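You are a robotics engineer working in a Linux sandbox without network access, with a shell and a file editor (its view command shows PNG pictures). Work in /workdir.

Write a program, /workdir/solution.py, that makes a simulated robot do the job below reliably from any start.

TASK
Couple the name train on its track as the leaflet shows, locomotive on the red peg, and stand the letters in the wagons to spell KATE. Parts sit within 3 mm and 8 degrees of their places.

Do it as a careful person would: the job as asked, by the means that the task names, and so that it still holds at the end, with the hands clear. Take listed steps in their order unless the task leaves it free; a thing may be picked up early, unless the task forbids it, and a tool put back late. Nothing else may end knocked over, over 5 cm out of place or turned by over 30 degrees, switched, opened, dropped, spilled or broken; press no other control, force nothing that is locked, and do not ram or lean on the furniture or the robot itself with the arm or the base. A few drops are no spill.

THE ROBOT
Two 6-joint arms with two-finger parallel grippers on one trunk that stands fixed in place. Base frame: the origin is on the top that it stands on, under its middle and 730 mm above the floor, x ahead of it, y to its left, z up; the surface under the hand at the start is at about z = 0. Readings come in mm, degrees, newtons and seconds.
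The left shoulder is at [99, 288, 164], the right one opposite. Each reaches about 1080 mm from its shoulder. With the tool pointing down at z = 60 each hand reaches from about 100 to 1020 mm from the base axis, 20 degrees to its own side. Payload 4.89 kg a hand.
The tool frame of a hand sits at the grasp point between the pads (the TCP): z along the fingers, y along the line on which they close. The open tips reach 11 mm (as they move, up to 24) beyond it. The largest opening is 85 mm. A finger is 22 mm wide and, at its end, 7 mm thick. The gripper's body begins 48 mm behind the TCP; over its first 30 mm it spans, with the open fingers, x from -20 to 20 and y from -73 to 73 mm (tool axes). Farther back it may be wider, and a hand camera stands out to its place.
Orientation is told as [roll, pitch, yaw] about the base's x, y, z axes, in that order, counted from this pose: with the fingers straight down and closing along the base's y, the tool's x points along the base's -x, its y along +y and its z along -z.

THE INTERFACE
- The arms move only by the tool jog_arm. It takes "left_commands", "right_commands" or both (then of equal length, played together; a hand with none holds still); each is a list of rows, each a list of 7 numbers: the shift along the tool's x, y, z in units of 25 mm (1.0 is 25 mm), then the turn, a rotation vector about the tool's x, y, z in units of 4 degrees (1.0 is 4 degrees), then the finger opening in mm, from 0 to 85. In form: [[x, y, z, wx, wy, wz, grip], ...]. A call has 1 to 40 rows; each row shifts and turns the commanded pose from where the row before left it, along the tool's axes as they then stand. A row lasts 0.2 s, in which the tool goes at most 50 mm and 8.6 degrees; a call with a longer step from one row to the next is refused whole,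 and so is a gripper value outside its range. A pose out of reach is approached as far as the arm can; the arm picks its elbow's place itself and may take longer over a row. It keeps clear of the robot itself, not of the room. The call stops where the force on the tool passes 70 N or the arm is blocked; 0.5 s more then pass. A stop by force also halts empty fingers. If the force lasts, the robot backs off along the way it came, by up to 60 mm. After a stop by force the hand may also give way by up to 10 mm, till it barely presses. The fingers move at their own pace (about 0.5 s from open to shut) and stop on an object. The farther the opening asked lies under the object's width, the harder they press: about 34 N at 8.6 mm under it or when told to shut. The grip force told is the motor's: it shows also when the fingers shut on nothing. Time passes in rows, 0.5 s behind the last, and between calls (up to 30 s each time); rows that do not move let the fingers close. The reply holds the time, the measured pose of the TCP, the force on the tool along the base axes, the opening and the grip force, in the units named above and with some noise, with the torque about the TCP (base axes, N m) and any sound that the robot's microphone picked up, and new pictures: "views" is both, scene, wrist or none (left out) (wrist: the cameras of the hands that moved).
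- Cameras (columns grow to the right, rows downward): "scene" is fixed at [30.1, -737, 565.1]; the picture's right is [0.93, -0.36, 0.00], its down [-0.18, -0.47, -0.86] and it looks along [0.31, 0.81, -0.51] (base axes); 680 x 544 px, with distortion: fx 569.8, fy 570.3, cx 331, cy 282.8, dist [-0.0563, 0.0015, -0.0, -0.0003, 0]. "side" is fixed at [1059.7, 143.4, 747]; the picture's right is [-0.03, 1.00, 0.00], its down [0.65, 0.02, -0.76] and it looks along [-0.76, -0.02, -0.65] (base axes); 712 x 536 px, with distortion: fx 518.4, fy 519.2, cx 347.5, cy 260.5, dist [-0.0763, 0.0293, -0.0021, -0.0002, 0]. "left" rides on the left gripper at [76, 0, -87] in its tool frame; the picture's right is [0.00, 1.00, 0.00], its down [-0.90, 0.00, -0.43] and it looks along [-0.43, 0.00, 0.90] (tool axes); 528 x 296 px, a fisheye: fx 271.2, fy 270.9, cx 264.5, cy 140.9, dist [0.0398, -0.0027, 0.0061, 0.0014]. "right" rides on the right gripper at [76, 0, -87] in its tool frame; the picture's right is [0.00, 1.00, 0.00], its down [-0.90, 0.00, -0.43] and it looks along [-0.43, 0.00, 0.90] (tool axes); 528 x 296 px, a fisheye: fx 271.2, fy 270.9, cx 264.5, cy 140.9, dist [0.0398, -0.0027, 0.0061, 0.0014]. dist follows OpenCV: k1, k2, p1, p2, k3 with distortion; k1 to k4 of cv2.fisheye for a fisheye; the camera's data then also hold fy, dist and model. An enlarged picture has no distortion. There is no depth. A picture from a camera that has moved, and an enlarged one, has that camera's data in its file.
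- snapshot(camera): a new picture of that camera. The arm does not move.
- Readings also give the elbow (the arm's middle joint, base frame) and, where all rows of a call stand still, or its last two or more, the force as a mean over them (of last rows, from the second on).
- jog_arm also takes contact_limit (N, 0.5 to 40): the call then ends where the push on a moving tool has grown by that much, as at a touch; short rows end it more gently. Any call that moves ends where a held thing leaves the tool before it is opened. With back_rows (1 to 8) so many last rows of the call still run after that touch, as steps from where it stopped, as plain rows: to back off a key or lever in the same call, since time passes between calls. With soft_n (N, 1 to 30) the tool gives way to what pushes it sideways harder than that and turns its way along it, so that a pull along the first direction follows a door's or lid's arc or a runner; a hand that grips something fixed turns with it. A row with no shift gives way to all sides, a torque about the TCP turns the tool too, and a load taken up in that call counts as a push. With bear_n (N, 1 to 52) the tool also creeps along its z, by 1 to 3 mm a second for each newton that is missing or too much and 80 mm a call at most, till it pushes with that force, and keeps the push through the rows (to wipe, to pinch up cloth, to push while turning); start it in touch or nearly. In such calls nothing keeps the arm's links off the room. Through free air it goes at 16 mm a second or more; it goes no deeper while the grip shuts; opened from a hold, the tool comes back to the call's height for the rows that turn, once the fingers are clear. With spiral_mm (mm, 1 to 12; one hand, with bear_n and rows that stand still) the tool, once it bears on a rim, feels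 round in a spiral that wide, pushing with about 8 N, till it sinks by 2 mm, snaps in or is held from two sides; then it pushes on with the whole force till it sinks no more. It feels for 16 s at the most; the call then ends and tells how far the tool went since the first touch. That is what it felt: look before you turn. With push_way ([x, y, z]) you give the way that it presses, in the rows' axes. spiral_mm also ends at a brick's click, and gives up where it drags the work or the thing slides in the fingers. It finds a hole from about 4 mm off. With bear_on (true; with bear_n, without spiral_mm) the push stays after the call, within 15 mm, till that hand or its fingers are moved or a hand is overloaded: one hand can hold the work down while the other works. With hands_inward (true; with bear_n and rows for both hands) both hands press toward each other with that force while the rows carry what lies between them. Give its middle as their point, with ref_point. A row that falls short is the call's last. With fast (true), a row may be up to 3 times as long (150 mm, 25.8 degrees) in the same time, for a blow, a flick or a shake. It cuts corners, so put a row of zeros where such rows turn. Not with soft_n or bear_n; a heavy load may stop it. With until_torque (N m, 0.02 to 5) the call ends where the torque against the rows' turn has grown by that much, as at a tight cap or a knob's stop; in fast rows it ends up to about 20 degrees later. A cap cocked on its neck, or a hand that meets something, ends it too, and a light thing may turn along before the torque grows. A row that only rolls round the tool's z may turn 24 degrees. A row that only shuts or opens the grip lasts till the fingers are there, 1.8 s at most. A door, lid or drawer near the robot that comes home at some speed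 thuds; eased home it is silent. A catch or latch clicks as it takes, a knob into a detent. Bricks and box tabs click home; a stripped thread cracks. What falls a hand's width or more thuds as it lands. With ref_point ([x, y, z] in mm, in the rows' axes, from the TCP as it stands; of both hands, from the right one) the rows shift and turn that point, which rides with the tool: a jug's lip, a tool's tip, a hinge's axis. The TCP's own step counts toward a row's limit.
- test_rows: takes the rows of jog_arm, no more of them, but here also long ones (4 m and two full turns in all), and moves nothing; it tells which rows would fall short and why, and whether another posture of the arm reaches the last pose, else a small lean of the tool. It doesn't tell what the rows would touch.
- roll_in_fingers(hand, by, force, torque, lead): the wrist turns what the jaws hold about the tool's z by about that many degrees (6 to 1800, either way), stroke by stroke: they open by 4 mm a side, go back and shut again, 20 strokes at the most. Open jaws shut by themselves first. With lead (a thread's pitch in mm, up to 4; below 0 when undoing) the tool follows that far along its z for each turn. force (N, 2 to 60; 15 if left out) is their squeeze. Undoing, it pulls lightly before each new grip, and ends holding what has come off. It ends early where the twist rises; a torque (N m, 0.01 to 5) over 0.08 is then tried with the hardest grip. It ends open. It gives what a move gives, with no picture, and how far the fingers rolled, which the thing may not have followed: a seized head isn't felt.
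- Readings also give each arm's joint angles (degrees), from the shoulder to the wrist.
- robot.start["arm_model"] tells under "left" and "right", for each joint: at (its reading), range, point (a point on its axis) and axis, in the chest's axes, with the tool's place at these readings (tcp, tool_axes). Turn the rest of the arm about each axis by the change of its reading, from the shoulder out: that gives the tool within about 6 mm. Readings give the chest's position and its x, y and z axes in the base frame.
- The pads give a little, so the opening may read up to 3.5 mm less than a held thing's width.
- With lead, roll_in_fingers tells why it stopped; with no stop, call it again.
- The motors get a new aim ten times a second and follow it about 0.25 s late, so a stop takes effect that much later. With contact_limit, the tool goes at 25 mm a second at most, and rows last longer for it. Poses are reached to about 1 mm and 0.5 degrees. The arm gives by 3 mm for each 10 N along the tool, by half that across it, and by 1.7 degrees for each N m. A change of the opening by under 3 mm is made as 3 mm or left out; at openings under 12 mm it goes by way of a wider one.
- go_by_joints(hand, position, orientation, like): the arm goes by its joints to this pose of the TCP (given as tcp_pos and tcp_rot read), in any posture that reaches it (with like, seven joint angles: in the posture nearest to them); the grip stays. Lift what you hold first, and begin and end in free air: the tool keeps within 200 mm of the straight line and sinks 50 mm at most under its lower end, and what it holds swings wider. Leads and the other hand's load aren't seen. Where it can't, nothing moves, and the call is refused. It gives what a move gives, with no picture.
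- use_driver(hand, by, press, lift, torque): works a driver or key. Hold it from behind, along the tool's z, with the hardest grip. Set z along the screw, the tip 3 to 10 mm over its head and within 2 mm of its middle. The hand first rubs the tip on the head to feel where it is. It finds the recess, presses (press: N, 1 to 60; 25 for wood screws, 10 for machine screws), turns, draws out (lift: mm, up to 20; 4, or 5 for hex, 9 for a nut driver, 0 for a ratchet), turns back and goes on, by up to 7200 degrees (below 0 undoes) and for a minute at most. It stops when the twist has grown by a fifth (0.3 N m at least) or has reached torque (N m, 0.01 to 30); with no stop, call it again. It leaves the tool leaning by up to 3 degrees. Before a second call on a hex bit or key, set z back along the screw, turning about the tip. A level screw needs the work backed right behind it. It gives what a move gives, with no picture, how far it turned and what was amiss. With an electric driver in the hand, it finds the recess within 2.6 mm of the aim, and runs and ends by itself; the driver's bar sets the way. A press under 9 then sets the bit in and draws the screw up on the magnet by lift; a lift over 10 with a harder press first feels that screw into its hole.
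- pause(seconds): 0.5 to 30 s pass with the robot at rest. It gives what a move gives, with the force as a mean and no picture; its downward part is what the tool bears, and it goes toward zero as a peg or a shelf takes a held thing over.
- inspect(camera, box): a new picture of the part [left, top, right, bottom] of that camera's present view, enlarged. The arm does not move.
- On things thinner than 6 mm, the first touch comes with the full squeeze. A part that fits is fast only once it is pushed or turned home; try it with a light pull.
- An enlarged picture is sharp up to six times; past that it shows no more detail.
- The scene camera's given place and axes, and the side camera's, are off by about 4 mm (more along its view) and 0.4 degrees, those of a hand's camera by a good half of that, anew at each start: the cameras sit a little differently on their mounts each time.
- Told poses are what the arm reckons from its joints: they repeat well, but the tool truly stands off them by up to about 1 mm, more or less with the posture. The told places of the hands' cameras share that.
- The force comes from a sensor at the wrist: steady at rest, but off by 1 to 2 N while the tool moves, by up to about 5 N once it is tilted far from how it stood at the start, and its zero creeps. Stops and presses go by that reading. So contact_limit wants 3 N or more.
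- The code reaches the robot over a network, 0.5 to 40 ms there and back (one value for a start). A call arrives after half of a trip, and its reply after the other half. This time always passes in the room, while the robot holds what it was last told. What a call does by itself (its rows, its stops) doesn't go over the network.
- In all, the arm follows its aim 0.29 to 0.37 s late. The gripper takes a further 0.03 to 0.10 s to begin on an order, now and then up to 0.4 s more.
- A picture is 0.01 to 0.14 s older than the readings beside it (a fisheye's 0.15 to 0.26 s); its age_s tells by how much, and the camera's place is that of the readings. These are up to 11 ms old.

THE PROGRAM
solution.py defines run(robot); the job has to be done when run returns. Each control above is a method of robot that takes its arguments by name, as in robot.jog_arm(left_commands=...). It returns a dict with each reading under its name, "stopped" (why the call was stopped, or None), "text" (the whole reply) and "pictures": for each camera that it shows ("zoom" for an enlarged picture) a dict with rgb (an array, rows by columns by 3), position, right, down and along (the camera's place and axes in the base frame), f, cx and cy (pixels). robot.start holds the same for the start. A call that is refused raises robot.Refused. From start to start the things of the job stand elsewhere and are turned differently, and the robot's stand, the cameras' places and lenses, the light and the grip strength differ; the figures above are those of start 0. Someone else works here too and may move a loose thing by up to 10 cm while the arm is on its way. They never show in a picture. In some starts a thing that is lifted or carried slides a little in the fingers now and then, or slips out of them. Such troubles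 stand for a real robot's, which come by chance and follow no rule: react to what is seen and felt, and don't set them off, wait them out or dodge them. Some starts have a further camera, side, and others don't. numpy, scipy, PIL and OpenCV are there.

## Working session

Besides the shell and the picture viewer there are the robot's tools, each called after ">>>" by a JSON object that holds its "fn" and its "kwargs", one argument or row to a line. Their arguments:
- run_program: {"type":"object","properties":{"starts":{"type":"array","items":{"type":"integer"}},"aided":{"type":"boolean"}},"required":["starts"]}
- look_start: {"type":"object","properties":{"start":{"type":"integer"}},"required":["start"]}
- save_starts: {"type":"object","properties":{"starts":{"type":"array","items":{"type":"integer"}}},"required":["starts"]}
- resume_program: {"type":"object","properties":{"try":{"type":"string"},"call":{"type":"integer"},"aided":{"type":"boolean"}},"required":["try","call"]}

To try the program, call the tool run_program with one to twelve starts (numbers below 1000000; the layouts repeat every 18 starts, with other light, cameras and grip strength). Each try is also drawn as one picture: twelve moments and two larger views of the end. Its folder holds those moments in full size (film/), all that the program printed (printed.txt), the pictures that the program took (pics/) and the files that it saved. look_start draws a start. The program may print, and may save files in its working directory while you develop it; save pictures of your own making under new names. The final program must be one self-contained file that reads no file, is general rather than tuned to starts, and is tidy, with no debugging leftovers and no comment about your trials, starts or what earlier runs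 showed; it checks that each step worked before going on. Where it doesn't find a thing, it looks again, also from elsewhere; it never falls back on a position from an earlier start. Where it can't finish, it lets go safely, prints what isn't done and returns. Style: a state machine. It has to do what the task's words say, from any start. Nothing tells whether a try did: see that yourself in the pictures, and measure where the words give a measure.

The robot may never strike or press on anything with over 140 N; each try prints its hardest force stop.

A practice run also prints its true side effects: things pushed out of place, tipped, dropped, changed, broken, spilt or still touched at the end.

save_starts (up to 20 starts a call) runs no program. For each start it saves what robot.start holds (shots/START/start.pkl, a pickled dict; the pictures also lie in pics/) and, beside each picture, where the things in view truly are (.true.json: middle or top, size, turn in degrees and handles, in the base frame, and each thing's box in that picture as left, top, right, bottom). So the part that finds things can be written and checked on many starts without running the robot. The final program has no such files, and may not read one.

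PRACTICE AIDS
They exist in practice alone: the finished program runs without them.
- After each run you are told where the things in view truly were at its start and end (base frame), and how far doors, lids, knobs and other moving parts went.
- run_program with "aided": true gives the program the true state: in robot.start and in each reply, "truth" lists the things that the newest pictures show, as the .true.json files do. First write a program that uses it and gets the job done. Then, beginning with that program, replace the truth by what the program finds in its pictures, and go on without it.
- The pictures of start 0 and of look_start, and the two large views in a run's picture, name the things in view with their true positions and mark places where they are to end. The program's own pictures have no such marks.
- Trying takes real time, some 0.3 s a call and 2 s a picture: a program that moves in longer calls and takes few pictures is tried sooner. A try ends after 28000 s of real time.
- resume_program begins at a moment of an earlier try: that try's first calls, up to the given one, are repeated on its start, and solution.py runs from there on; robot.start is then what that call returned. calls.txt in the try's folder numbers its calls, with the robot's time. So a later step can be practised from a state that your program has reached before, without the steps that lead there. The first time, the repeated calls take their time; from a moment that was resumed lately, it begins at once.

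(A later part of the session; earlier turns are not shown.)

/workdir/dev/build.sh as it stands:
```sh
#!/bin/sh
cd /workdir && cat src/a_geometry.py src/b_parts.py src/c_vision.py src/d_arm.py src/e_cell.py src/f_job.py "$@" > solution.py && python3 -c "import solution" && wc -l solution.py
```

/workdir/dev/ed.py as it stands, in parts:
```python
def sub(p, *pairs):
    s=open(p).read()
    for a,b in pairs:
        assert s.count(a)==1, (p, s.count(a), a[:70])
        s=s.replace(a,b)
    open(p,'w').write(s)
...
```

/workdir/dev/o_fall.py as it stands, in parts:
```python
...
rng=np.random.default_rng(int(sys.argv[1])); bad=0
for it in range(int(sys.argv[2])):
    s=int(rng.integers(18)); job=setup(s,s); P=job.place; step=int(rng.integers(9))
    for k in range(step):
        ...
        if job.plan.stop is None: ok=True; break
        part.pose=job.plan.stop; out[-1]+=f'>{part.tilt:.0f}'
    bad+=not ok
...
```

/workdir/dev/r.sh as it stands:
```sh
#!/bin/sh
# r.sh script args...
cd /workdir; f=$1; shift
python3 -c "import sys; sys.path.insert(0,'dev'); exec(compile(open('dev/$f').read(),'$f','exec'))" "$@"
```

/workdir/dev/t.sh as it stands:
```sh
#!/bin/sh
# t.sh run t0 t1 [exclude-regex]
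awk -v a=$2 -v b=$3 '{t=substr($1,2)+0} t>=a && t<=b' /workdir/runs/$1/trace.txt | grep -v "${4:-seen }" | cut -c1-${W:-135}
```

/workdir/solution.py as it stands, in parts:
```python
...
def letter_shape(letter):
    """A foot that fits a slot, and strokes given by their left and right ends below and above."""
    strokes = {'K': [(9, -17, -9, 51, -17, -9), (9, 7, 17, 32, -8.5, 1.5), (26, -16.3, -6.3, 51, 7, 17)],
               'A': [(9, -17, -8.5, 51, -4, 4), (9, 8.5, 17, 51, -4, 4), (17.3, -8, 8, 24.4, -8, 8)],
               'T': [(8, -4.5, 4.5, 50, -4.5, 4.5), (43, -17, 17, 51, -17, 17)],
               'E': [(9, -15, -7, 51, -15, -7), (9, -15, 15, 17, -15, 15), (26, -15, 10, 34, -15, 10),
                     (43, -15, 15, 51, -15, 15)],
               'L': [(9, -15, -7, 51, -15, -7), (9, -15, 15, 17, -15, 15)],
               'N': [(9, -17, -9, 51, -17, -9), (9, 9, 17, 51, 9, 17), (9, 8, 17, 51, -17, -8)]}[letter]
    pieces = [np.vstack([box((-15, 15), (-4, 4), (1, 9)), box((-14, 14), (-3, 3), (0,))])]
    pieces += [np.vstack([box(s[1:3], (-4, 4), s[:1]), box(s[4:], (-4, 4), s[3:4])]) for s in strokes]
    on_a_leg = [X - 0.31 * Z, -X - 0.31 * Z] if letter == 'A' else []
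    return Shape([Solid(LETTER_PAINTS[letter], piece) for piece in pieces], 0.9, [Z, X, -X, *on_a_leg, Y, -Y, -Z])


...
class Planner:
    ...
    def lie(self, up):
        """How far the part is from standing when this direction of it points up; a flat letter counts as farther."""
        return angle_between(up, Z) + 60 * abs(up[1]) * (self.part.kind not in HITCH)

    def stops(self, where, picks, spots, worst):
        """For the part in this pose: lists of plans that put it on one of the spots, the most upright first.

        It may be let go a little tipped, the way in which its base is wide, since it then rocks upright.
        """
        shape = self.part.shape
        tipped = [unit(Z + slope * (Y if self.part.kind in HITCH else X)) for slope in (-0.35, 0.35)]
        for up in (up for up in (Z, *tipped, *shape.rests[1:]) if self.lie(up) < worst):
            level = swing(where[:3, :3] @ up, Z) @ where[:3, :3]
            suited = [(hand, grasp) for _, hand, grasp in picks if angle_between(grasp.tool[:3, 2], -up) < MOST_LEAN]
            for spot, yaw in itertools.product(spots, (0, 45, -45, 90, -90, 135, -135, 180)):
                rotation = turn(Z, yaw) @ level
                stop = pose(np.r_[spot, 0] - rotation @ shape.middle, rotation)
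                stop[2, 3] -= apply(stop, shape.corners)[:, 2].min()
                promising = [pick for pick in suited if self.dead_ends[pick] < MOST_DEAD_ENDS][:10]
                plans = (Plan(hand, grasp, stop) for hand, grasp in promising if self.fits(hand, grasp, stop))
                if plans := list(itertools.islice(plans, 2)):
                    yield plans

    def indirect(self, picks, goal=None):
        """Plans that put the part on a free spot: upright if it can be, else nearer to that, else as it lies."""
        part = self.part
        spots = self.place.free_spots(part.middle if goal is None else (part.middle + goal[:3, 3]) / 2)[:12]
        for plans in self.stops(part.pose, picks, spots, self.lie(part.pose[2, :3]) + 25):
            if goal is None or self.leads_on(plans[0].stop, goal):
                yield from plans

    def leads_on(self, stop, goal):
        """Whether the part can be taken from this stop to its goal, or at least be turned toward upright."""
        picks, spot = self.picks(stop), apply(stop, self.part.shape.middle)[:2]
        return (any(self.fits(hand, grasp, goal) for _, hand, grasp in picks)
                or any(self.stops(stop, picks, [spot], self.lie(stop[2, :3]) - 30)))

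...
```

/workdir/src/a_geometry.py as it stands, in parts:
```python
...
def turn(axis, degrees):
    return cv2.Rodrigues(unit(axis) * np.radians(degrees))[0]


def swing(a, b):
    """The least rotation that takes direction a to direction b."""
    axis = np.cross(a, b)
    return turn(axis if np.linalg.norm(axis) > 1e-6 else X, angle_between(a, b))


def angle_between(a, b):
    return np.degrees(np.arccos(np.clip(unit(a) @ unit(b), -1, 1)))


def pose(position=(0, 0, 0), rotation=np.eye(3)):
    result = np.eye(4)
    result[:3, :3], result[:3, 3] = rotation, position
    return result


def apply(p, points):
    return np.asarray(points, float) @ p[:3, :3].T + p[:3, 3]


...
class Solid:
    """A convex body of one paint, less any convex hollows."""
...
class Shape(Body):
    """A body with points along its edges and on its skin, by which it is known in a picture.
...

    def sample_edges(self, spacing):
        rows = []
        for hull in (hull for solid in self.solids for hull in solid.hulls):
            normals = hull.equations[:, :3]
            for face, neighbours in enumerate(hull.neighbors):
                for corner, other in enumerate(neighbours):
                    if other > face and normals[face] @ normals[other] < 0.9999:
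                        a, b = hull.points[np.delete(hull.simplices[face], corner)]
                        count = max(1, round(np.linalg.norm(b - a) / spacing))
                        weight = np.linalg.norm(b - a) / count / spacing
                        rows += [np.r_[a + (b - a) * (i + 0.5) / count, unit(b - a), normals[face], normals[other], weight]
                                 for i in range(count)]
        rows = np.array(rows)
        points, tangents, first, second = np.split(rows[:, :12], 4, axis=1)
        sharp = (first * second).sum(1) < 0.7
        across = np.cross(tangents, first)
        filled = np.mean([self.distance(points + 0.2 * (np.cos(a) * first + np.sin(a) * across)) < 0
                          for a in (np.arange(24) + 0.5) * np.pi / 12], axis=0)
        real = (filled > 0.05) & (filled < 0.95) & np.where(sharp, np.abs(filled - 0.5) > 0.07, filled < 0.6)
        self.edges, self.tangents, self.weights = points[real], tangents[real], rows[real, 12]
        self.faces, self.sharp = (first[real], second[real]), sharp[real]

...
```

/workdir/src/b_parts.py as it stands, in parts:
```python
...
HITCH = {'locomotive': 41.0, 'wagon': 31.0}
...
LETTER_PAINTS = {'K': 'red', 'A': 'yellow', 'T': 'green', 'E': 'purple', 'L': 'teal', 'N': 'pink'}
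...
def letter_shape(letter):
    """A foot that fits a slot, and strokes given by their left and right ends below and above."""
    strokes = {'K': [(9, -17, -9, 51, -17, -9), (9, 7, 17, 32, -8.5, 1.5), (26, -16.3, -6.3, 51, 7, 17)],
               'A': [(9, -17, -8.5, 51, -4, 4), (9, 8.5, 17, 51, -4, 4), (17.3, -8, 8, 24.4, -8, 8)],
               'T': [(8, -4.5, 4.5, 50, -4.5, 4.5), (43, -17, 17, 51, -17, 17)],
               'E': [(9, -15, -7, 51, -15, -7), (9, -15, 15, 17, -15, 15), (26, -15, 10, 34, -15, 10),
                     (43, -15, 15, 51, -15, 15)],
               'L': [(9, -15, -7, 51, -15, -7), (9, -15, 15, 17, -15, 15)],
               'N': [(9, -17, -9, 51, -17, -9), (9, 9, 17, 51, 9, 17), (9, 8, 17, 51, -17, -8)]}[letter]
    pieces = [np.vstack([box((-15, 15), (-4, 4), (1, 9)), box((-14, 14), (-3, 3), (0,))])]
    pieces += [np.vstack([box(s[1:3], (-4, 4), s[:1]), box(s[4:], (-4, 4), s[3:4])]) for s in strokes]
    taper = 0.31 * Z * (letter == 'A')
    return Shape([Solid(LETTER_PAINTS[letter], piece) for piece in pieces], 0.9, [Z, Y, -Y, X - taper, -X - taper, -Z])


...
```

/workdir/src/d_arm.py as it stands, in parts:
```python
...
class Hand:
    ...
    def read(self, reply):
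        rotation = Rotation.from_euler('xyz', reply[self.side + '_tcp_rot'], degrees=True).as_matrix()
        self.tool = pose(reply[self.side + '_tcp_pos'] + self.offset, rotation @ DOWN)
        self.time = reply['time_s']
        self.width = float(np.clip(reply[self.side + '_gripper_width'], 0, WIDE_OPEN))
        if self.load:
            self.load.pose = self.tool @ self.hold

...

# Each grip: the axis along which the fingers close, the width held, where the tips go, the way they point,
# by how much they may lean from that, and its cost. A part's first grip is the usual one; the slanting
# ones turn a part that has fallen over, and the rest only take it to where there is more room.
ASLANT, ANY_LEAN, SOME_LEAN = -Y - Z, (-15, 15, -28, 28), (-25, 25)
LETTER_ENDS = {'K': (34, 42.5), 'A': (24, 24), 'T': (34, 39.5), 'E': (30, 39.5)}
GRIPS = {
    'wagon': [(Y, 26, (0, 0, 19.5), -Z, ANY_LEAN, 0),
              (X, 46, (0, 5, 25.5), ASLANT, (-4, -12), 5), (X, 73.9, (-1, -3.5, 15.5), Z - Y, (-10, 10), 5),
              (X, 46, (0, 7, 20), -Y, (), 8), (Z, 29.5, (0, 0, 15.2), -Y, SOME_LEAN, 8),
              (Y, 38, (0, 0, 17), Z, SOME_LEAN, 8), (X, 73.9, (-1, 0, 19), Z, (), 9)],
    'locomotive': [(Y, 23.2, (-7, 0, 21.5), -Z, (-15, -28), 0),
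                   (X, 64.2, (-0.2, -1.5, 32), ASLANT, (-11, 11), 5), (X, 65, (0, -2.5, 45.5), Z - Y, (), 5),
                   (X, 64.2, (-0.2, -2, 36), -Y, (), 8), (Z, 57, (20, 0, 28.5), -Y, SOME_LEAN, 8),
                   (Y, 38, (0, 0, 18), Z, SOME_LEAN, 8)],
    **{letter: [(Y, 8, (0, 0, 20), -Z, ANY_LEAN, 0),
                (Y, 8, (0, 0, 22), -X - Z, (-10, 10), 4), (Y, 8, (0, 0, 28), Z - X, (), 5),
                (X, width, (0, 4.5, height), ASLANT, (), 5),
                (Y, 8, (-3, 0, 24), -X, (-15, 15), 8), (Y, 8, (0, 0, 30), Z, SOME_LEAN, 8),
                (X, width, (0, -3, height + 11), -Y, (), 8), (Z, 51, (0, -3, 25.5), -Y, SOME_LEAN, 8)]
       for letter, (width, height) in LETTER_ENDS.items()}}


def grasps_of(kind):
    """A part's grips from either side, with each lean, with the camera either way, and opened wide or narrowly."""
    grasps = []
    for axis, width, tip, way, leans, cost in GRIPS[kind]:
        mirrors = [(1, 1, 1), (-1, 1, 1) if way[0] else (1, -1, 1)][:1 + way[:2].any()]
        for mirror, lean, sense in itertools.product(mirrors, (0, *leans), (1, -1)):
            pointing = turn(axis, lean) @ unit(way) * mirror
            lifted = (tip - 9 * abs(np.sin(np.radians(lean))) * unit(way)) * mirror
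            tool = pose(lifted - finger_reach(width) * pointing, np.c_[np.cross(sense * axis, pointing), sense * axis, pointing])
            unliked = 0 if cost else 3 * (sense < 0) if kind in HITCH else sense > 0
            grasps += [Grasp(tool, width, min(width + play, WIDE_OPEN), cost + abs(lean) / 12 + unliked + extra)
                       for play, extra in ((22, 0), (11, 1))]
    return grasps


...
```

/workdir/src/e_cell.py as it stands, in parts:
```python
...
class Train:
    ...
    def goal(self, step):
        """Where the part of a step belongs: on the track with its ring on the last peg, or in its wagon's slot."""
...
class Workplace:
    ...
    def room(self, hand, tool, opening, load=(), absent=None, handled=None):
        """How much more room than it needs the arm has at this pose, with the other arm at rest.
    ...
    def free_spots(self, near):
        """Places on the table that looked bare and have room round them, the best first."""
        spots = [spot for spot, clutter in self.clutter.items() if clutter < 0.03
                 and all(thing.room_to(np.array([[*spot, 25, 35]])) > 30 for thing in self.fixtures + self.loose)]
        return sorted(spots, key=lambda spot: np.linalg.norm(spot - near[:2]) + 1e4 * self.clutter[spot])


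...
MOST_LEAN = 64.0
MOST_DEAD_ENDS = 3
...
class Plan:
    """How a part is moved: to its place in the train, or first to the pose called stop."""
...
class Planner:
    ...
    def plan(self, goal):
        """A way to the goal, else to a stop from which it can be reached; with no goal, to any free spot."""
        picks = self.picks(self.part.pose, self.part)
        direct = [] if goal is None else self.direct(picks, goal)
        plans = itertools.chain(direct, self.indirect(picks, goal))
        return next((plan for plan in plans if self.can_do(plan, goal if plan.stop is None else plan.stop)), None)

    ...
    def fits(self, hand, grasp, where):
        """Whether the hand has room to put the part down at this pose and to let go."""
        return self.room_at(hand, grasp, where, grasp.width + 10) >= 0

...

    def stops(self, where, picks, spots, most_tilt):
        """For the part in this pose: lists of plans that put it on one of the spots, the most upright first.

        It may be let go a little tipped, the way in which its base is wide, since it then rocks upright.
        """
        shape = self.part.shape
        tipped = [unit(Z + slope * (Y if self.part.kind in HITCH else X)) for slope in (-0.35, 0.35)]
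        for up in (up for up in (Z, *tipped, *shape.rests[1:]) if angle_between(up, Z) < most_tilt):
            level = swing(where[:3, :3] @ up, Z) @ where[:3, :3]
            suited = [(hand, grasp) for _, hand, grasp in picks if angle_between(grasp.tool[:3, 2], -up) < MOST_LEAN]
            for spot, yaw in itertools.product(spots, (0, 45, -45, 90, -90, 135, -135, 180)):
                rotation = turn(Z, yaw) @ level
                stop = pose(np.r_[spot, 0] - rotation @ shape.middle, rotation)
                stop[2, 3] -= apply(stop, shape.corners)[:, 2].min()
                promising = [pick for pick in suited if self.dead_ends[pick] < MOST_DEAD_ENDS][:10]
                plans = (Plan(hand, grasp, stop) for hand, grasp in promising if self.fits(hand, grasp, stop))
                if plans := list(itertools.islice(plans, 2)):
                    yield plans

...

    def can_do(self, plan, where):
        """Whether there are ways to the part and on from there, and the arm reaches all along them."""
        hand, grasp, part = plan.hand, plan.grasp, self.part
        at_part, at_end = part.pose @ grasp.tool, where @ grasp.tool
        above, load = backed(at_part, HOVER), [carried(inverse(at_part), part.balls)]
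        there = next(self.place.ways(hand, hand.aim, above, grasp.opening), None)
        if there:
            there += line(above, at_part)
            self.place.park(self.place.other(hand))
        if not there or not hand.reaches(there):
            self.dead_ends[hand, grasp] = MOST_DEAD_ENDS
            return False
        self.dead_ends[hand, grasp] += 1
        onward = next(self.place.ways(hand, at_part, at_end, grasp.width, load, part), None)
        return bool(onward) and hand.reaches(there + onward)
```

```bash
cd /workdir && python3 - <<'E'
import sys; sys.path.insert(0,'dev')
from ed import *
s=open('src/e_cell.py').read()
a=s.index("    def stops(self"); b=s.index("    def can_do(self")
s=s[:a]+'''    def stops(self, where, picks, spots, worst):
        """For the part in this pose: plans that put it on one of the spots, and the pose in which it then rests.

        The most upright come first. It may be let go a little tipped, the way in which its base is wide, since it rocks back.
        """
        shape, axes = self.part.shape, where[:3, :3]
        for rest in (rest for rest in shape.rests if self.lie(rest) < worst):
            for tip in (0, -19, 19) if abs(rest[1]) < 0.5 and rest[2] > -0.5 else (0,):
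                up = turn(X if self.part.kind in HITCH else Y, tip) @ rest
                suited = [(hand, grasp) for _, hand, grasp in picks if angle_between(grasp.tool[:3, 2], -up) < MOST_LEAN]
                for spot, yaw in itertools.product(spots, (0, 45, -45, 90, -90, 135, -135, 180)):
                    stop = shape.lying(spot, turn(Z, yaw) @ swing(axes @ up, Z) @ axes)
                    promising = [pick for pick in suited if self.dead_ends[pick] < MOST_DEAD_ENDS][:10]
                    plans = (Plan(hand, grasp, stop) for hand, grasp in promising if self.fits(hand, grasp, stop))
                    if plans := list(itertools.islice(plans, 2)):
                        yield plans, shape.lying(spot, swing(stop[:3, :3] @ rest, Z) @ stop[:3, :3])

    def indirect(self, picks, goal=None):
        """Plans that put the part on a free spot: upright if it can be, else nearer to that, else as it lies."""
        part = self.part
        spots = self.place.free_spots(part.middle if goal is None else (part.middle + goal[:3, 3]) / 2)[:12]
        for plans, settled in self.stops(part.pose, picks, spots, self.lie(part.pose[2, :3]) + 25):
            if goal is None or self.leads_on(settled, goal):
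                yield from plans

    def leads_on(self, where, goal):
        """Whether the part can be taken from this pose to its goal, or at least be turned toward upright."""
        picks, spot = self.picks(where), apply(where, self.part.shape.middle)[:2]
        return (any(self.fits(hand, grasp, goal) for _, hand, grasp in picks)
                or any(self.stops(where, picks, [spot], self.lie(where[2, :3]) - 30)))

'''+s[b:]
open('src/e_cell.py','w').write(s)
sub('src/a_geometry.py',('''    def sample_edges(self, spacing):
''','''    def lying(self, spot, rotation):
        """The pose in which it touches the table when turned so, with its middle over the spot."""
        return pose(np.r_[spot - rotation[:2] @ self.middle, -(self.corners @ rotation[2]).min()], rotation)

    def sample_edges(self, spacing):
'''))
sub('src/b_parts.py',('''    on_a_leg = [X - 0.31 * Z, -X - 0.31 * Z] if letter == 'A' else []
    return Shape([Solid(LETTER_PAINTS[letter], piece) for piece in pieces], 0.9, [Z, X, -X, *on_a_leg, Y, -Y, -Z])
''','''    taper = 0.31 * Z * (letter == 'A')
    return Shape([Solid(LETTER_PAINTS[letter], piece) for piece in pieces], 0.9, [Z, X - taper, -X - taper, Y, -Y, -Z])
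'''))
s=open('src/d_arm.py').read()
a=s.index("# Each grip: the axis"); b=s.index("def grasps_of")
s=s[:a]+'''# Each grip: the axis along which the fingers close, the width held, where the tips go, the way they point,
# by how much they may lean from that, and its cost. A part's first grip is the usual one; the slanting
# ones turn a part that has fallen over, and the rest only take it to where there is more room.
ASLANT, ANY_LEAN, SOME_LEAN = -Y - Z, (-15, 15, -28, 28), (-22, 22)


def letter_grips(top):
    """Grips by a letter's faces, and from its foot to its top, which lies so far to the side."""
    return [(Y, 8, (0, 0, 20), -Z, ANY_LEAN, 0),
            (Y, 8, (0, 0, 22), -X - Z, (-10, 10), 4), (Y, 8, (0, 0, 28), Z - X, (), 5), (Z, 51, (top - 4, 4.5, 25.5), -X - Y, (), 6),
            (Y, 8, (-3, 0, 24), -X, (-15, 15), 8), (Y, 8, (0, 0, 30), Z, SOME_LEAN, 8), (Z, 51, (top, -3, 25.5), -Y, SOME_LEAN, 8)]


def side_grips(width, height):
    return [(X, width, (0, 4.5, height), ASLANT, (), 5), (X, width, (0, -3, height + 11), -Y, SOME_LEAN, 8)]


GRIPS = {
    'wagon': [(Y, 26, (0, 0, 19.5), -Z, ANY_LEAN, 0),
              (X, 46, (0, 5, 25.5), ASLANT, (-4, -12), 5), (X, 73.9, (-1, -6.5, 18), Z - Y, (-10, 10), 5),
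              (X, 46, (0, 7, 20), -Y, (), 8), (Z, 29.5, (0, 0, 15.2), -Y, SOME_LEAN, 8),
              (Y, 38, (0, 0, 17), Z, SOME_LEAN, 8), (X, 73.9, (-1, 0, 19), Z, (), 9)],
    'locomotive': [(Y, 23.2, (-7, 0, 21.5), -Z, (-15, -28), 0),
                   (X, 64.2, (-0.2, -1.5, 32), ASLANT, (-11, 11), 5), (X, 65, (0, -2.5, 45.5), Z - Y, (), 5),
                   (X, 64.2, (-0.2, -2, 36), -Y, (), 8), (Z, 57, (20, 0, 28.5), -Y, SOME_LEAN, 8),
                   (Y, 38, (0, 0, 18), Z, SOME_LEAN, 8)],
    'K': letter_grips(9) + side_grips(34, 42.5),
    'A': letter_grips(0) + [(X, 34, (0, -3, 8), -Y, SOME_LEAN, 8), (X, 24, (0, -3, 35), -Y, (), 9)],
    'T': letter_grips(0) + side_grips(34, 39.5),
    'E': letter_grips(0) + side_grips(30, 39.5)}


'''+s[b:]
open('src/d_arm.py','w').write(s)
sub('dev/o_fall.py',("part.pose=job.plan.stop; out","S=job.plan.stop; rest=part.shape.rests[(part.shape.rests@S[2,:3]).argmax()]; part.pose=part.shape.lying(apply(S,part.shape.middle)[:2],swing(S[:3,:3]@rest,Z)@S[:3,:3]); out"),
("step=int(rng.integers(9))","step=int(rng.choice(eval(os.environ.get('STEPS','range(9)'))))"))
E
dev/r.sh o_grasp.py K | grep "^K [35]" | cut -c1-170; (STEPS='[6]' dev/r.sh o_fall.py 1 30 v > /tmp/p1.txt 2>&1 &) ; dev/r.sh o_fall.py 2 50 > /tmp/p2.txt 2>&1; sleep 15; cat /tmp/p1.txt /tmp/p2.txt | cut -c1-200
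```

```text
K 51 [-0.71 -0.71  0.  ] | 25.2 n154 c[11.  1.  0.] 25.2 n224 c[12.  1. 51.] | room [11.0, 5.5] body 6 floor 14.2/15.2@45 0.7/1.7@45
K 51 [ 0.71 -0.71  0.  ] | 25.2 n154 c[-11.   1.   0.] 25.2 n198 c[-13.   1.  51.] | room [11.0, 5.5] body 6 floor 14.2/15.2@45 0.7/1.7@45
K 51 [ 0. -1.  0.] | 25.2 n476 c[6. 0. 0.] 25.2 n330 c[12.  0. 51.] | room [11.0, 5.5] body 5 floor 1.0/0.8@0
K 51 [-0.37 -0.93  0.  ] | 25.2 n177 c[10.  2.  0.] 25.2 n234 c[13.  2. 51.] | room [11.0, 5.5] body 6 floor 0.3/0.9@22
K 51 [ 0.37 -0.93  0.  ] | 25.2 n342 c[4. 1. 0.] 25.2 n136 c[10.  3. 51.] | room [11.0, 5.5] body 6 floor 0.3/0.9@22
K 34 [ 0.   -0.71 -0.71] | 16.8 n162 c[-17.   1.  48.] 16.8 n41 c[17.  1. 51.] | room [7.9, 4.5] body 5 floor 34.7/35.7@45 0.7/1.7@45
K 34 [ 0. -1.  0.] | 16.8 n270 c[-17.   0.  47.] 16.5 n45 c[16.  0. 50.] | room [7.8, 4.6] body 5 floor 1.0/0.8@0
K 34 [ 0.   -0.93  0.37] | 16.8 n280 c[-17.   1.  46.] 16.8 n24 c[17.  2. 51.] | room [7.8, 5.1] body 4 floor 0.3/0.9@22
K 34 [ 0.   -0.93 -0.37] | 16.8 n56 c[-17.   3.  49.] 16.8 n14 c[17.  3. 51.] | room [7.6, 4.1] body 3 floor 0.3/0.9@22
10s 0 L8 st6 A [ 269. -280.    4.] tilt90 l51(8)>90 l51(62)>107 l8(34)>0 l8(80)
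6s 1 L4 st6 A [ 335. -278.   25.] tilt180 r8(26)>107 r8(36)>0 r8(60)
8s 2 L14 st6 A [ 350. -254.   11.] tilt107 r8(16)>107 l8(36)>0 l8(66)
9s 3 L16 st6 A [ 333. -184.    4.] tilt90 r34(32)>90 r51(58)>107 l8(32)>0 l8(64)
8s 4 L0 st6 A [ 266. -301.    4.] tilt90 l34(20)>90 l51(56)>107 l8(32)>0 l8(58)
8s 5 L14 st6 A [ 310. -397.   11.] tilt107 r8(22)>107 l8(36)>0 l8(74)
9s 6 L8 st6 A [ 390. -186.   26.] tilt180 l8(32)>107 l8(36)>0 l8(74)
5s 7 L5 st6 A [ 332. -296.   11.] tilt107 l8(22)>0 r8(62)
6s 8 L8 st6 A [ 263. -214.   11.] tilt107 l8(28)>0 l8(76)
8s 9 L0 st6 A [ 351. -198.    4.] tilt90 l51(60)>107 l8(36)>0 l8(58)
6s 10 L4 st6 A [ 256. -337.   11.] tilt107 l8(4)>107 l8(22)>0 r8(70)
11s 11 L5 st6 A [ 397. -330.    4.] tilt90 r51(24)>90 r51(54)>107 l8(28)>0 r8(80)
4s 12 L7 st6 A [ 303. -328.   11.] tilt107 r8(5)>0 r8(54)
9s 13 L2 st6 A [ 343. -274.    4.] tilt90 r34(22)>90 l51(52)>107 l8(34)>0 l8(60)
0s 14 L10 st6 A [ 260. -389.   11.] tilt107 FAIL picks 0 rooms L:3
8s 15 L17 st6 A [ 343. -202.   11.] tilt107 l8(28)>107 r8(40)>0 l8(72)
6s 16 L13 st6 A [ 251. -266.   26.] tilt180 r8(26)>107 r8(30)>0 l8(58)
10s 17 L4 st6 A [ 342. -308.    4.] tilt90 r34(40)>90 r51(54)>107 r8(34)>0 r8(72)
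16s 18 L9 st6 A [ 312. -298.    4.] tilt90 r34(28)>90 r51(50)>90 r51(54)>107 l8(26)>0 l8(64)
6s 19 L15 st6 A [ 307. -297.   26.] tilt180 l8(24)>107 r8(26)>0 l8(50)
5s 20 L6 st6 A [ 341. -201.   11.] tilt107 r8(18)>107 r8(34)>0 l8(48)
7s 21 L3 st6 A [ 247. -303.    4.] tilt90 r51(34)>107 l8(28)>0 l8(70)
7s 22 L16 st6 A [ 318. -152.   26.] tilt180 r8(24)>107 l8(34)>0 l8(68)
11s 23 L3 st6 A [ 278. -382.    4.] tilt90 r34(2)>90 l51(56)>107 l8(32)>0 l8(66)
4s 24 L4 st6 A [ 265. -430.   11.] tilt107 r8(4)>0 r8(54)
4s 25 L2 st6 A [ 307. -307.   11.] tilt107 r8(26)>0 r8(56)
5s 26 L1 st6 A [ 244. -477.    4.] tilt90 r51(10)>107 r8(24)>0 r8(62)
6s 27 L0 st6 A [ 350. -243.    4.] tilt90 l51(44)>107 r8(30)>0 l8(74)
5s 28 L6 st6 A [ 282. -295.   26.] tilt180 r8(24)>107 l8(32)>0 l8(52)
7s 29 L16 st6 A [ 332. -368.    4.] tilt90 r34(20)>90 l51(52)>107 r8(28)>0 l8(48)
bad 1
8s 0 L15 st2 wagon [251. 317.  18.] tilt113 r74(34)>113 r46(48)>0 l26(56)
9s 4 L10 st3 wagon [305. 218.  18.] tilt113 r74(44)>113 r46(50)>0 r26(54)
10s 10 L1 st2 wagon [275. 102.  18.] tilt113 l74(56)>113 r46(58)>0 r26(80)
8s 15 L16 st7 T [ 440. -130.   17.] tilt90 r8(22)>90 l8(52)>0 l8(70)
10s 18 L12 st2 wagon [235.   1.  18.] tilt113 l74(42)>113 r46(36)>0 l26(46)
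11s 23 L2 st4 wagon [301.  -8.  18.] tilt113 l74(40)>113 l46(60)>0 r26(54)
9s 40 L8 st1 wagon [321. 249.  15.] tilt180 r74(44)>113 l46(46)>0 l26(78)
9s 49 L5 st1 wagon [447. 140.  15.] tilt180 l74(52)>113 r46(56)>0 r26(72)
bad 0
```

```bash
cd /workdir && dev/r.sh o_plan.py 0 3 10 14 | cut -c1-200; dev/build.sh dev/trace.py && rm -f trace.txt
```

```text
0 21s l:l0.0(18) w:l0.0(60) w:l5.0(26)>[239. 151.] w:r0.0(46) w:l0.0(42) w:l3.0(18) K:r0.0(66) A:r0.0(58) T:r0.0(64) E:r0.0(66)
3 13s l:l5.0(22)>[329. 240.] l:r0.0(48) w:l0.0(42) w:l0.0(52) w:r2.3(10) w:l2.3(28) K:r0.0(66) A:l2.3(12) T:r0.0(64) E:r0.0(58)
10 17s l:l0.0(44) w:l0.0(36) w:l0.0(60) w:l0.0(42) w:l5.0(18)>[180.  61.] w:r0.0(40) K:r0.0(54) A:r2.3(12) T:r0.0(62) E:r0.0(58)
14 13s l:l5.0(26) w:r0.0(40) w:l0.0(48) w:r1.2(10) w:l0.0(28) K:r0.0(66) A:r0.0(58) T:r0.0(62) E:r0.0(64)
1886 solution.py
```

>>> {"fn": "run_program", "kwargs": {
  "starts": [39,57,64,68,71,63]
}}

```text
start 39: the program ran to its end; ended at 1190 s after 604 calls; force stops 0; side effects: none; picture: runs/014_start39/film.png
truly, at the start (base frame, mm): train track middle [346.0, -15.0, 17.0], turned 82.0 degrees; toy locomotive middle [333.0, 526.0, 17.0], turned 169.0 degrees; toy wagon middle [258.0, 358.0, 27.0], turned -99.0 degrees; toy wagon middle [152.0, 87.0, 15.0], turned -26.0 degrees; toy wagon middle [171.0, 280.0, 20.0], turned -1.0 degrees; toy wagon middle [152.0, 171.0, 15.0], turned 90.0 degrees; purple letter middle [378.0, -308.0, 30.0], turned -84.0 degrees; red letter middle [304.0, -315.0, 30.0], turned -84.0 degrees; green letter middle [314.0, -415.0, 30.0], turned -84.0 degrees; yellow letter middle [239.0, -422.0, 30.0], turned -84.0 degrees; name train leaflet middle [567.0, -82.0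, 133.0], turned -91.0 degrees; pink letter middle [388.0, -408.0, 30.0], turned -84.0 degrees; wagon board middle [327.0, 316.0, 6.0], turned -93.0 degrees; letter board middle [304.0, -366.0, 6.0], turned -84.0 degrees; teal letter middle [229.0, -323.0, 30.0], turned -84.0 degrees
truly, at the end (base frame, mm): train track middle [346.0, -15.0, 17.0], turned 82.0 degrees; toy locomotive middle [329.0, -139.0, 40.0], turned 82.0 degrees; toy wagon middle [364.0, 116.0, 26.0], turned 82.0 degrees; toy wagon middle [339.0, -68.0, 26.0], turned 82.0 degrees; toy wagon middle [355.0, 54.0, 26.0], turned 82.0 degrees; toy wagon middle [347.0, -7.0, 26.0], turned 83.0 degrees; purple letter middle [364.0, 117.0, 58.0], turned 82.0 degrees; red letter middle [339.0, -68.0, 58.0], turned 82.0 degrees; green letter middle [355.0, 55.0, 58.0], turned -98.0 degrees; yellow letter middle [348.0, -7.0, 58.0], turned -97.0 degrees
[186] set_down step 0: 
[282] practice let go of wagon at [339.0, -62.1, 145.5]
[288] recover step 1: the arm was stopped on its way
[334] set_down step 1: the arm was stopped on its way
[584] practice let go of K at [323.8, -276.9, 146.6]
[590] recover step 5: the arm was stopped on its way
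[631] set_down step 5: the arm was stopped on its way
[668] set_down step 5: the arm was stopped on its way
[781] practice let go of A at [340.0, -41.5, 183.5]
[790] recover step 6: the arm was stopped on its way
[857] set_down step 6: the arm was stopped on its way
[898] set_down step 6: the arm was stopped on its way
[944] set_down step 6: the arm was stopped on its way
[1038] practice let go of T at [360.8, -361.9, 146.8]
[1043] recover step 7: the arm was stopped on its way
end t=1190 calls=600 views=135 real=3937 cpu=236 tries=[1, 2, 3, 1, 1, 1, 4, 5, 2, 1] placed=9 rss=206

start 57: the program ran to its end; ended at 1336 s after 731 calls; force stops 0; side effects: none; picture: runs/014_start57/film.png
truly, at the start (base frame, mm): train track middle [346.0, -15.0, 17.0], turned 82.0 degrees; toy locomotive middle [333.0, 526.0, 17.0], turned 169.0 degrees; toy wagon middle [258.0, 358.0, 27.0], turned -99.0 degrees; toy wagon middle [152.0, 87.0, 15.0], turned -26.0 degrees; toy wagon middle [171.0, 280.0, 20.0], turned -1.0 degrees; toy wagon middle [152.0, 171.0, 15.0], turned 90.0 degrees; purple letter middle [378.0, -308.0, 30.0], turned -84.0 degrees; red letter middle [304.0, -315.0, 30.0], turned -84.0 degrees; green letter middle [314.0, -415.0, 30.0], turned -84.0 degrees; yellow letter middle [239.0, -422.0, 30.0], turned -84.0 degrees; name train leaflet middle [567.0, -82.0, 133.0], turned -91.0 degrees; pink letter middle [388.0, -408.0, 30.0], turned -84.0 degrees; letter board middle [304.0, -366.0, 6.0], turned -84.0 degrees; teal letter middle [229.0, -323.0, 30.0], turned -84.0 degrees; wagon board middle [327.0, 316.0, 6.0], turned -93.0 degrees
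truly, at the end (base frame, mm): train track middle [346.0, -15.0, 17.0], turned 82.0 degrees; toy locomotive middle [329.0, -139.0, 40.0], turned 83.0 degrees; toy wagon middle [364.0, 116.0, 26.0], turned 82.0 degrees; toy wagon middle [339.0, -67.0, 26.0], turned 82.0 degrees; toy wagon middle [356.0, 55.0, 26.0], turned 82.0 degrees; toy wagon middle [347.0, -6.0, 26.0], turned 82.0 degrees; purple letter middle [364.0, 117.0, 58.0], turned 83.0 degrees; red letter middle [339.0, -67.0, 58.0], turned 82.0 degrees; green letter middle [356.0, 56.0, 58.0], turned 82.0 degrees; yellow letter middle [379.0, -221.0, 4.0], turned 82.0 degrees
[228] practice let go of wagon at [340.9, -61.9, 119.1]
[234] recover step 1: the arm was stopped on its way
[467] practice let go of K at [339.3, -221.2, 147.3]
[472] recover step 5: the arm was stopped on its way
[542] set_down step 5: the arm was stopped on its way
[648] practice let go of A at [291.3, -254.7, 163.2]
[654] recover step 6: the arm was stopped on its way
[702] over step 6: the part is no longer where it was
[711] over step 6: the part is no longer where it was
[711] search step 6: the part is no longer where it was
[750] recover step 6: the fingers met something on their way to the part
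[810] recover step 6: the fingers met something on their way to the part
[874] recover step 6: the fingers met something on their way to the part
[941] recover step 6: the fingers met something on their way to the part
[1009] recover step 6: the fingers met something on their way to the part
[1072] over step 6: the part is no longer where it was
[1094] over step 6: the part is no longer where it was
[1118] recover step 6: the fingers met something on their way to the part
[1188] practice let go of T at [338.7, -388.7, 147.1]
[1191] recover step 7: the arm was stopped on its way
Not done: letter A: the fingers met something on their way to the part
end t=1336 calls=727 views=186 real=4599 cpu=334 tries=[1, 1, 2, 1, 1, 1, 3, 12, 2, 1] placed=8 rss=201

start 64: the program ran to its end; ended at 963 s after 575 calls; force stops 0; side effects: none; picture: runs/014_start64/film.png
truly, at the start (base frame, mm): train track middle [306.0, -90.0, 17.0], turned -85.0 degrees; toy locomotive middle [403.0, 44.0, 29.0], turned 75.0 degrees; toy wagon middle [177.0, 359.0, 20.0], turned 53.0 degrees; toy wagon middle [313.0, 343.0, 27.0], turned -92.0 degrees; toy wagon middle [188.0, 65.0, 15.0], turned -51.0 degrees; toy wagon middle [333.0, 183.0, 27.0], turned 30.0 degrees; purple letter middle [400.0, -365.0, 30.0], turned -90.0 degrees; red letter middle [325.0, -365.0, 30.0], turned -90.0 degrees; green letter middle [325.0, -465.0, 30.0], turned -90.0 degrees; yellow letter middle [250.0, -465.0, 30.0], turned -90.0 degrees; name train leaflet middle [566.0, -107.0, 133.0], turned -91.0 degrees; pink letter middle [400.0, -465.0, 30.0], turned -90.0 degrees; wagon board middle [320.0, 235.0, 6.0], turned -90.0 degrees; green lead plug middle [319.0, -602.0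, 7.0], turned -90.0 degrees; letter board middle [320.0, -415.0, 6.0], turned -90.0 degrees; green lead plug middle [319.0, -678.0, 7.0], turned -90.0 degrees
truly, at the end (base frame, mm): train track middle [306.0, -90.0, 17.0], turned -85.0 degrees; toy locomotive middle [295.0, 34.0, 40.0], turned -85.0 degrees; toy wagon middle [318.0, -223.0, 26.0], turned -85.0 degrees; toy wagon middle [312.0, -161.0, 26.0], turned -85.0 degrees; toy wagon middle [301.0, -38.0, 26.0], turned -84.0 degrees; toy wagon middle [306.0, -99.0, 26.0], turned -85.0 degrees; purple letter middle [318.0, -224.0, 58.0], turned -85.0 degrees; red letter middle [301.0, -39.0, 58.0], turned -84.0 degrees; green letter middle [313.0, -162.0, 58.0], turned 95.0 degrees; yellow letter middle [306.0, -100.0, 58.0], turned -85.0 degrees
[372] set_down step 4: 
[564] practice let go of T at [313.5, -161.6, 146.7]
[568] recover step 7: the arm was stopped on its way
[624] set_down step 7: the arm was stopped on its way
[661] set_down step 7: the arm was stopped on its way
[755] practice let go of E at [344.4, -254.5, 146.5]
[760] recover step 8: the arm was stopped on its way
[821] set_down step 8: the arm was stopped on its way
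[858] set_down step 8: the arm was stopped on its way
end t=963 calls=573 views=137 real=3086 cpu=189 tries=[1, 1, 1, 1, 1, 2, 1, 1, 4, 4] placed=9 rss=256

start 68: the program ran to its end; ended at 629 s after 329 calls; force stops 0; side effects: none; picture: runs/014_start68/film.png
truly, at the start (base frame, mm): train track middle [396.0, 8.0, 17.0], turned -94.0 degrees; toy locomotive middle [541.0, 328.0, 17.0], turned 28.0 degrees; toy wagon middle [366.0, 473.0, 27.0], turned -31.0 degrees; toy wagon middle [312.0, 332.0, 27.0], turned -120.0 degrees; toy wagon middle [211.0, 426.0, 21.0], turned 179.0 degrees; toy wagon middle [212.0, 237.0, 16.0], turned 79.0 degrees; purple letter middle [450.0, -265.0, 30.0], turned -90.0 degrees; red letter middle [375.0, -265.0, 30.0], turned -90.0 degrees; green letter middle [375.0, -365.0, 30.0], turned -90.0 degrees; yellow letter middle [300.0, -365.0, 30.0], turned -90.0 degrees; name train leaflet middle [621.0, -8.0, 133.0], turned -90.0 degrees; pink letter middle [450.0, -365.0, 30.0], turned -90.0 degrees; letter board middle [370.0, -315.0, 6.0], turned -90.0 degrees; wagon board middle [355.0, 374.0, 6.0], turned -94.0 degrees; teal letter middle [300.0, -265.0, 30.0], turned -90.0 degrees
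truly, at the end (base frame, mm): train track middle [396.0, 8.0, 17.0], turned -94.0 degrees; toy locomotive middle [405.0, 133.0, 40.0], turned -94.0 degrees; toy wagon middle [391.0, -62.0, 26.0], turned -94.0 degrees; toy wagon middle [396.0, -1.0, 26.0], turned -95.0 degrees; toy wagon middle [211.0, 426.0, 21.0], turned 179.0 degrees; toy wagon middle [400.0, 62.0, 26.0], turned -94.0 degrees; purple letter middle [450.0, -265.0, 30.0], turned -90.0 degrees; red letter middle [400.0, 61.0, 58.0], turned -94.0 degrees; green letter middle [391.0, -63.0, 58.0], turned -94.0 degrees; yellow letter middle [396.0, -1.0, 58.0], turned -95.0 degrees
[190] set_down step 0: 
[347] over step 3: no hand finds a way to take the part
[394] over step 4: no hand finds a way to take the part
[398] over step 4: no hand finds a way to take the part
[403] over step 4: no hand finds a way to take the part
[414] over step 4: no hand finds a way to take the part
[418] over step 4: no hand finds a way to take the part
[421] over step 4: no hand finds a way to take the part
[425] over step 4: no hand finds a way to take the part
[432] over step 4: no hand finds a way to take the part
[436] over step 4: no hand finds a way to take the part
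[442] over step 4: no hand finds a way to take the part
[446] over step 4: no hand finds a way to take the part
[452] over step 4: no hand finds a way to take the part
Not done: wagon 4: no hand finds a way to take the part
Not done: letter E: an earlier step was not done
end t=629 calls=329 views=91 real=2054 cpu=167 tries=[1, 2, 1, 1, 2, 12, 1, 1, 1] placed=7 rss=207

start 71: the program ran to its end; ended at 1099 s after 603 calls; force stops 0; side effects: none; picture: runs/014_start71/film.png
truly, at the start (base frame, mm): train track middle [358.0, 32.0, 17.0], turned -65.0 degrees; toy locomotive middle [415.0, 314.0, 41.0], turned 12.0 degrees; toy wagon middle [240.0, 423.0, 27.0], turned 151.0 degrees; toy wagon middle [560.0, 284.0, 15.0], turned 149.0 degrees; toy wagon middle [209.0, 312.0, 21.0], turned -97.0 degrees; toy wagon middle [393.0, 442.0, 27.0], turned 98.0 degrees; purple letter middle [450.0, -265.0, 30.0], turned -90.0 degrees; red letter middle [375.0, -265.0, 30.0], turned -90.0 degrees; green letter middle [375.0, -365.0, 30.0], turned -90.0 degrees; yellow letter middle [300.0, -365.0, 30.0], turned -90.0 degrees; name train leaflet middle [619.0, 0.0, 133.0], turned -90.0 degrees; wagon board middle [345.0, 363.0, 6.0], turned -88.0 degrees; pink letter middle [450.0, -365.0, 30.0], turned -90.0 degrees; letter board middle [370.0, -315.0, 6.0], turned -90.0 degrees; teal letter middle [300.0, -265.0, 30.0], turned -90.0 degrees
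truly, at the end (base frame, mm): train track middle [358.0, 31.0, 17.0], turned -65.0 degrees; toy locomotive middle [305.0, 145.0, 40.0], turned -64.0 degrees; toy wagon middle [388.0, -33.0, 26.0], turned -65.0 degrees; toy wagon middle [362.0, 23.0, 26.0], turned -65.0 degrees; toy wagon middle [336.0, 80.0, 26.0], turned -66.0 degrees; toy wagon middle [415.0, -88.0, 26.0], turned -65.0 degrees; purple letter middle [415.0, -89.0, 58.0], turned -65.0 degrees; red letter middle [337.0, 79.0, 58.0], turned -66.0 degrees; green letter middle [389.0, -34.0, 58.0], turned -65.0 degrees; yellow letter middle [363.0, 23.0, 58.0], turned -65.0 degrees
[184] recover step 0: the arm was stopped on its way
[224] set_down step 0: the arm was stopped on its way
[314] practice let go of wagon at [198.2, 298.1, 159.3]
[316] recover step 1: the arm was stopped on its way
[575] practice let go of K at [337.3, 79.4, 116.4]
[581] recover step 5: the arm was stopped on its way
[638] set_down step 5: the arm was stopped on its way
[678] set_down step 5: the arm was stopped on its way
[716] practice let go of K at [315.3, 77.6, 147.7]
[722] recover step 5: the arm was stopped on its way
[785] set_down step 5: the arm was stopped on its way
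[826] practice let go of K at [328.7, 77.1, 174.1]
[832] recover step 5: the arm was stopped on its way
end t=1099 calls=599 views=144 real=3619 cpu=213 tries=[1, 3, 2, 1, 1, 1, 7, 1, 1, 1] placed=9 rss=218

start 63: the program ran to its end; ended at 1266 s after 710 calls; force stops 0; side effects: none; picture: runs/014_start63/film.png
truly, at the start (base frame, mm): train track middle [315.0, -75.0, 17.0], turned -83.0 degrees; toy locomotive middle [138.0, 219.0, 33.0], turned 27.0 degrees; toy wagon middle [185.0, 100.0, 15.0], turned -144.0 degrees; toy wagon middle [505.0, 215.0, 15.0], turned 83.0 degrees; toy wagon middle [207.0, 321.0, 27.0], turned -148.0 degrees; toy wagon middle [347.0, 404.0, 15.0], turned 158.0 degrees; purple letter middle [400.0, -365.0, 30.0], turned -90.0 degrees; red letter middle [325.0, -365.0, 30.0], turned -90.0 degrees; green letter middle [325.0, -465.0, 30.0], turned -90.0 degrees; yellow letter middle [250.0, -465.0, 30.0], turned -90.0 degrees; name train leaflet middle [560.0, -90.0, 133.0], turned -90.0 degrees; pink letter middle [400.0, -465.0, 30.0], turned -90.0 degrees; green lead plug middle [319.0, -602.0, 7.0], turned -90.0 degrees; wagon board middle [308.0, 255.0, 6.0], turned -86.0 degrees; letter board middle [320.0, -415.0, 6.0], turned -90.0 degrees; green lead plug middle [319.0, -678.0, 7.0], turned -90.0 degrees
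truly, at the end (base frame, mm): train track middle [315.0, -75.0, 17.0], turned -83.0 degrees; toy locomotive middle [301.0, 50.0, 40.0], turned -84.0 degrees; toy wagon middle [309.0, -22.0, 26.0], turned -83.0 degrees; toy wagon middle [324.0, -144.0, 26.0], turned -83.0 degrees; toy wagon middle [317.0, -83.0, 26.0], turned -83.0 degrees; toy wagon middle [331.0, -205.0, 26.0], turned -83.0 degrees; purple letter middle [331.0, -206.0, 58.0], turned -83.0 degrees; red letter middle [310.0, -22.0, 58.0], turned -83.0 degrees; green letter middle [324.0, -145.0, 58.0], turned 97.0 degrees; yellow letter middle [317.0, -84.0, 58.0], turned 97.0 degrees
[179] practice let go of locomotive at [272.8, 71.1, 184.1]
[185] recover step 0: the arm was stopped on its way
[227] set_down step 0: the arm was stopped on its way
[278] set_down step 0: the arm was stopped on its way
[371] practice let go of wagon at [284.8, -9.0, 146.0]
[375] recover step 1: the arm was stopped on its way
[416] set_down step 1: the arm was stopped on its way
[452] set_down step 1: the arm was stopped on its way
[498] set_down step 1: the arm was stopped on its way
[581] over step 2: the part is no longer where it was
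[656] over step 3: the part is no longer where it was
[834] practice let go of A at [321.8, -151.4, 141.7]
[838] recover step 6: the arm was stopped on its way
[899] set_down step 6: the arm was stopped on its way
[938] set_down step 6: the arm was stopped on its way
[1040] practice let go of T at [368.6, -299.9, 146.9]
[1046] recover step 7: the arm was stopped on its way
[1099] over step 7: the part is no longer where it was
[1122] set_down step 7: the part is no longer where it was
end t=1266 calls=706 views=153 real=4283 cpu=235 tries=[1, 4, 5, 2, 2, 1, 1, 4, 4, 1] placed=9 rss=197
```

```bash
cd /workdir && W=230 dev/t.sh 014_start68 335 420 'feel\|fit \|grip\|CHOOSE' | head -70
```

```text
[336]   view 43
[336]     find wagon s0.33 sh0.76 d [-3.37 -0.28  2.86 -0.56 12.18  0.  ]
[336]   home? True wagon [ 0.31  0.02  0.6  -0.21  0.03 -0.27]
[336] LET_GO step 2 call 158 
[341]   view 44
[341]   home? True wagon [ 0.27  0.13  0.33  0.01 -0.01  0.05]
[341] ACCEPT step 2 call 161 
[341] EXAMINE step 3 call 161 wagon [209.4 428.8  20.6] yaw 179.9 tilt 23.5 up [-0.4  -0.    0.92]
[346]   travel left [260. 297. 133.] tilt 53 True
[347]   view 45
[347]     find wagon s0.71 sh1.00 d [-1.38  0.93 -0.22  0.43  0.09 -0.1 ]
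[347]     seen wagon [210.8 427.9  21. ] yaw 179.7 tilt 23.6 s0.71 sh1.00
[347] MAKE_PLAN step 3 call 165 wagon [210.7 427.9  21. ] yaw 179.7 tilt 23.6 up [-0.4   0.    0.92]
[347]   OVER no hand finds a way to take the part
[347] EXAMINE step 3 call 165 wagon [364.9 476.7  27. ] yaw -30.1 tilt 0.4 up [-0.01  0.    1.  ]
[352]   travel left [392. 338. 139.] tilt 53 True
[352]   view 46
[352]     find wagon s0.71 sh1.00 d [ 1.01 -0.67  0.2  -0.08 -0.02 -0.12]
[352]     seen wagon [365.5 475.7  27. ] yaw -30.2 tilt 0.4 s0.72 sh1.00
[352] MAKE_PLAN step 3 call 168 wagon [365.5 475.7  27. ] yaw -30.2 tilt 0.4 up [-0.01  0.    1.  ]
[352] PICK step 3 call 170 left w26 o48 cost 0.0 z [ 0.  0. -1.] x [-1.  0.  0.] stop None
[360]   travel left [367. 475. 111.] tilt 0 True
[360]   view 47
[360]     find wagon s0.71 sh1.00 d [-0.2  -0.51  0.21 -0.17 -0.22 -0.16]
[369] PUT_IN_PLACE step 3 call 177 
[375]   travel left [390. -68.  95.] tilt 0 True
[375]   view 48
[375]     find wagon s0.73 sh0.74 d [-0.21 -0.03 -0.47 -0.39 -0.46 -0.08]
[378]   view 49
[378]     find wagon s0.75 sh0.74 d [ 0.03 -0.04 -0.02 -0.14 -0.08  0.02]
[380]   view 50
[380]     find wagon s0.72 sh0.74 d [ 0.1  -0.05 -0.1  -0.09 -0.18 -0.04]
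[384]   view 51
[384]     find wagon s0.70 sh0.68 d [-0.04  0.08  0.15  0.17 -0.04  0.07]
[384]   home? True wagon [-0.01 -0.34  0.61 -0.19  0.11 -0.01]
[384] LET_GO step 3 call 186 
[388]   view 52
[388]   home? True wagon [ 0.06 -0.22  0.12  0.11 -0.13  0.12]
[388] ACCEPT step 3 call 189 
[388] EXAMINE step 4 call 189 wagon [210.7 427.9  21. ] yaw 179.7 tilt 23.6 up [-0.4   0.    0.92]
[392]   travel left [261. 295. 133.] tilt 53 True
[394]   view 53
[394]     find wagon s0.71 sh1.00 d [ 0.12 -0.23  0.21 -0.12 -0.06 -0.02]
[394]     seen wagon [210.6 428.2  21.1] yaw 179.7 tilt 23.5 s0.71 sh1.00
[394] MAKE_PLAN step 4 call 193 wagon [210.6 428.2  21.1] yaw 179.7 tilt 23.5 up [-0.4   0.    0.92]
[394]   OVER no hand finds a way to take the part
[394] EXAMINE step 4 call 193 wagon [210.6 428.2  21.1] yaw 179.7 tilt 23.5 up [-0.4   0.    0.92]
[398]   travel left [303. 321. 133.] tilt 53 True
[398]   view 54
[398]     find wagon s0.74 sh1.00 d [-0.04  0.11 -0.09 -0.2   0.06 -0.12]
[398]     seen wagon [210.6 428.   21.1] yaw 179.6 tilt 23.6 s0.74 sh1.00
[398] MAKE_PLAN step 4 call 196 wagon [210.6 428.   21. ] yaw 179.6 tilt 23.6 up [-0.4  -0.    0.92]
[398]   OVER no hand finds a way to take the part
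[398] EXAMINE step 4 call 196 wagon [210.6 428.   21. ] yaw 179.6 tilt 23.6 up [-0.4  -0.    0.92]
[403]   travel left [164. 294. 133.] tilt 53 True
[403]   view 55
[403]     find wagon s0.75 sh1.00 d [-0.19  0.47  0.4   0.13 -0.02  0.17]
[403]     seen wagon [210.6 427.5  21.5] yaw 179.8 tilt 23.6 s0.75 sh1.00
[403] MAKE_PLAN step 4 call 199 wagon [210.6 427.6  21.5] yaw 179.8 tilt 23.6 up [-0.4   0.    0.92]
[403]   OVER no hand finds a way to take the part
[403] EXAMINE step 4 call 199 wagon [210.6 427.6  21.5] yaw 179.8 tilt 23.6 up [-0.4   0.    0.92]
[414]   travel left [300. 537. 134.] tilt 53 True
[414]   view 56
[414]     find wagon s0.71 sh1.00 d [ 0.85  0.23 -0.5  -0.32 -0.24 -0.48]
[414]     seen wagon [210.1 427.2  20.6] yaw 179.3 tilt 23.3 s0.71 sh1.00
[414] MAKE_PLAN step 4 call 202 wagon [210.1 427.2  20.6] yaw 179.3 tilt 23.3 up [-0.4  -0.01  0.92]
[414]   OVER no hand finds a way to take the part
[414] EXAMINE step 4 call 202 wagon [210.1 427.2  20.6] yaw 179.3 tilt 23.3 up [-0.4  -0.01  0.92]
[418]   travel left [257. 561. 133.] tilt 53 True
[418]   view 57
```

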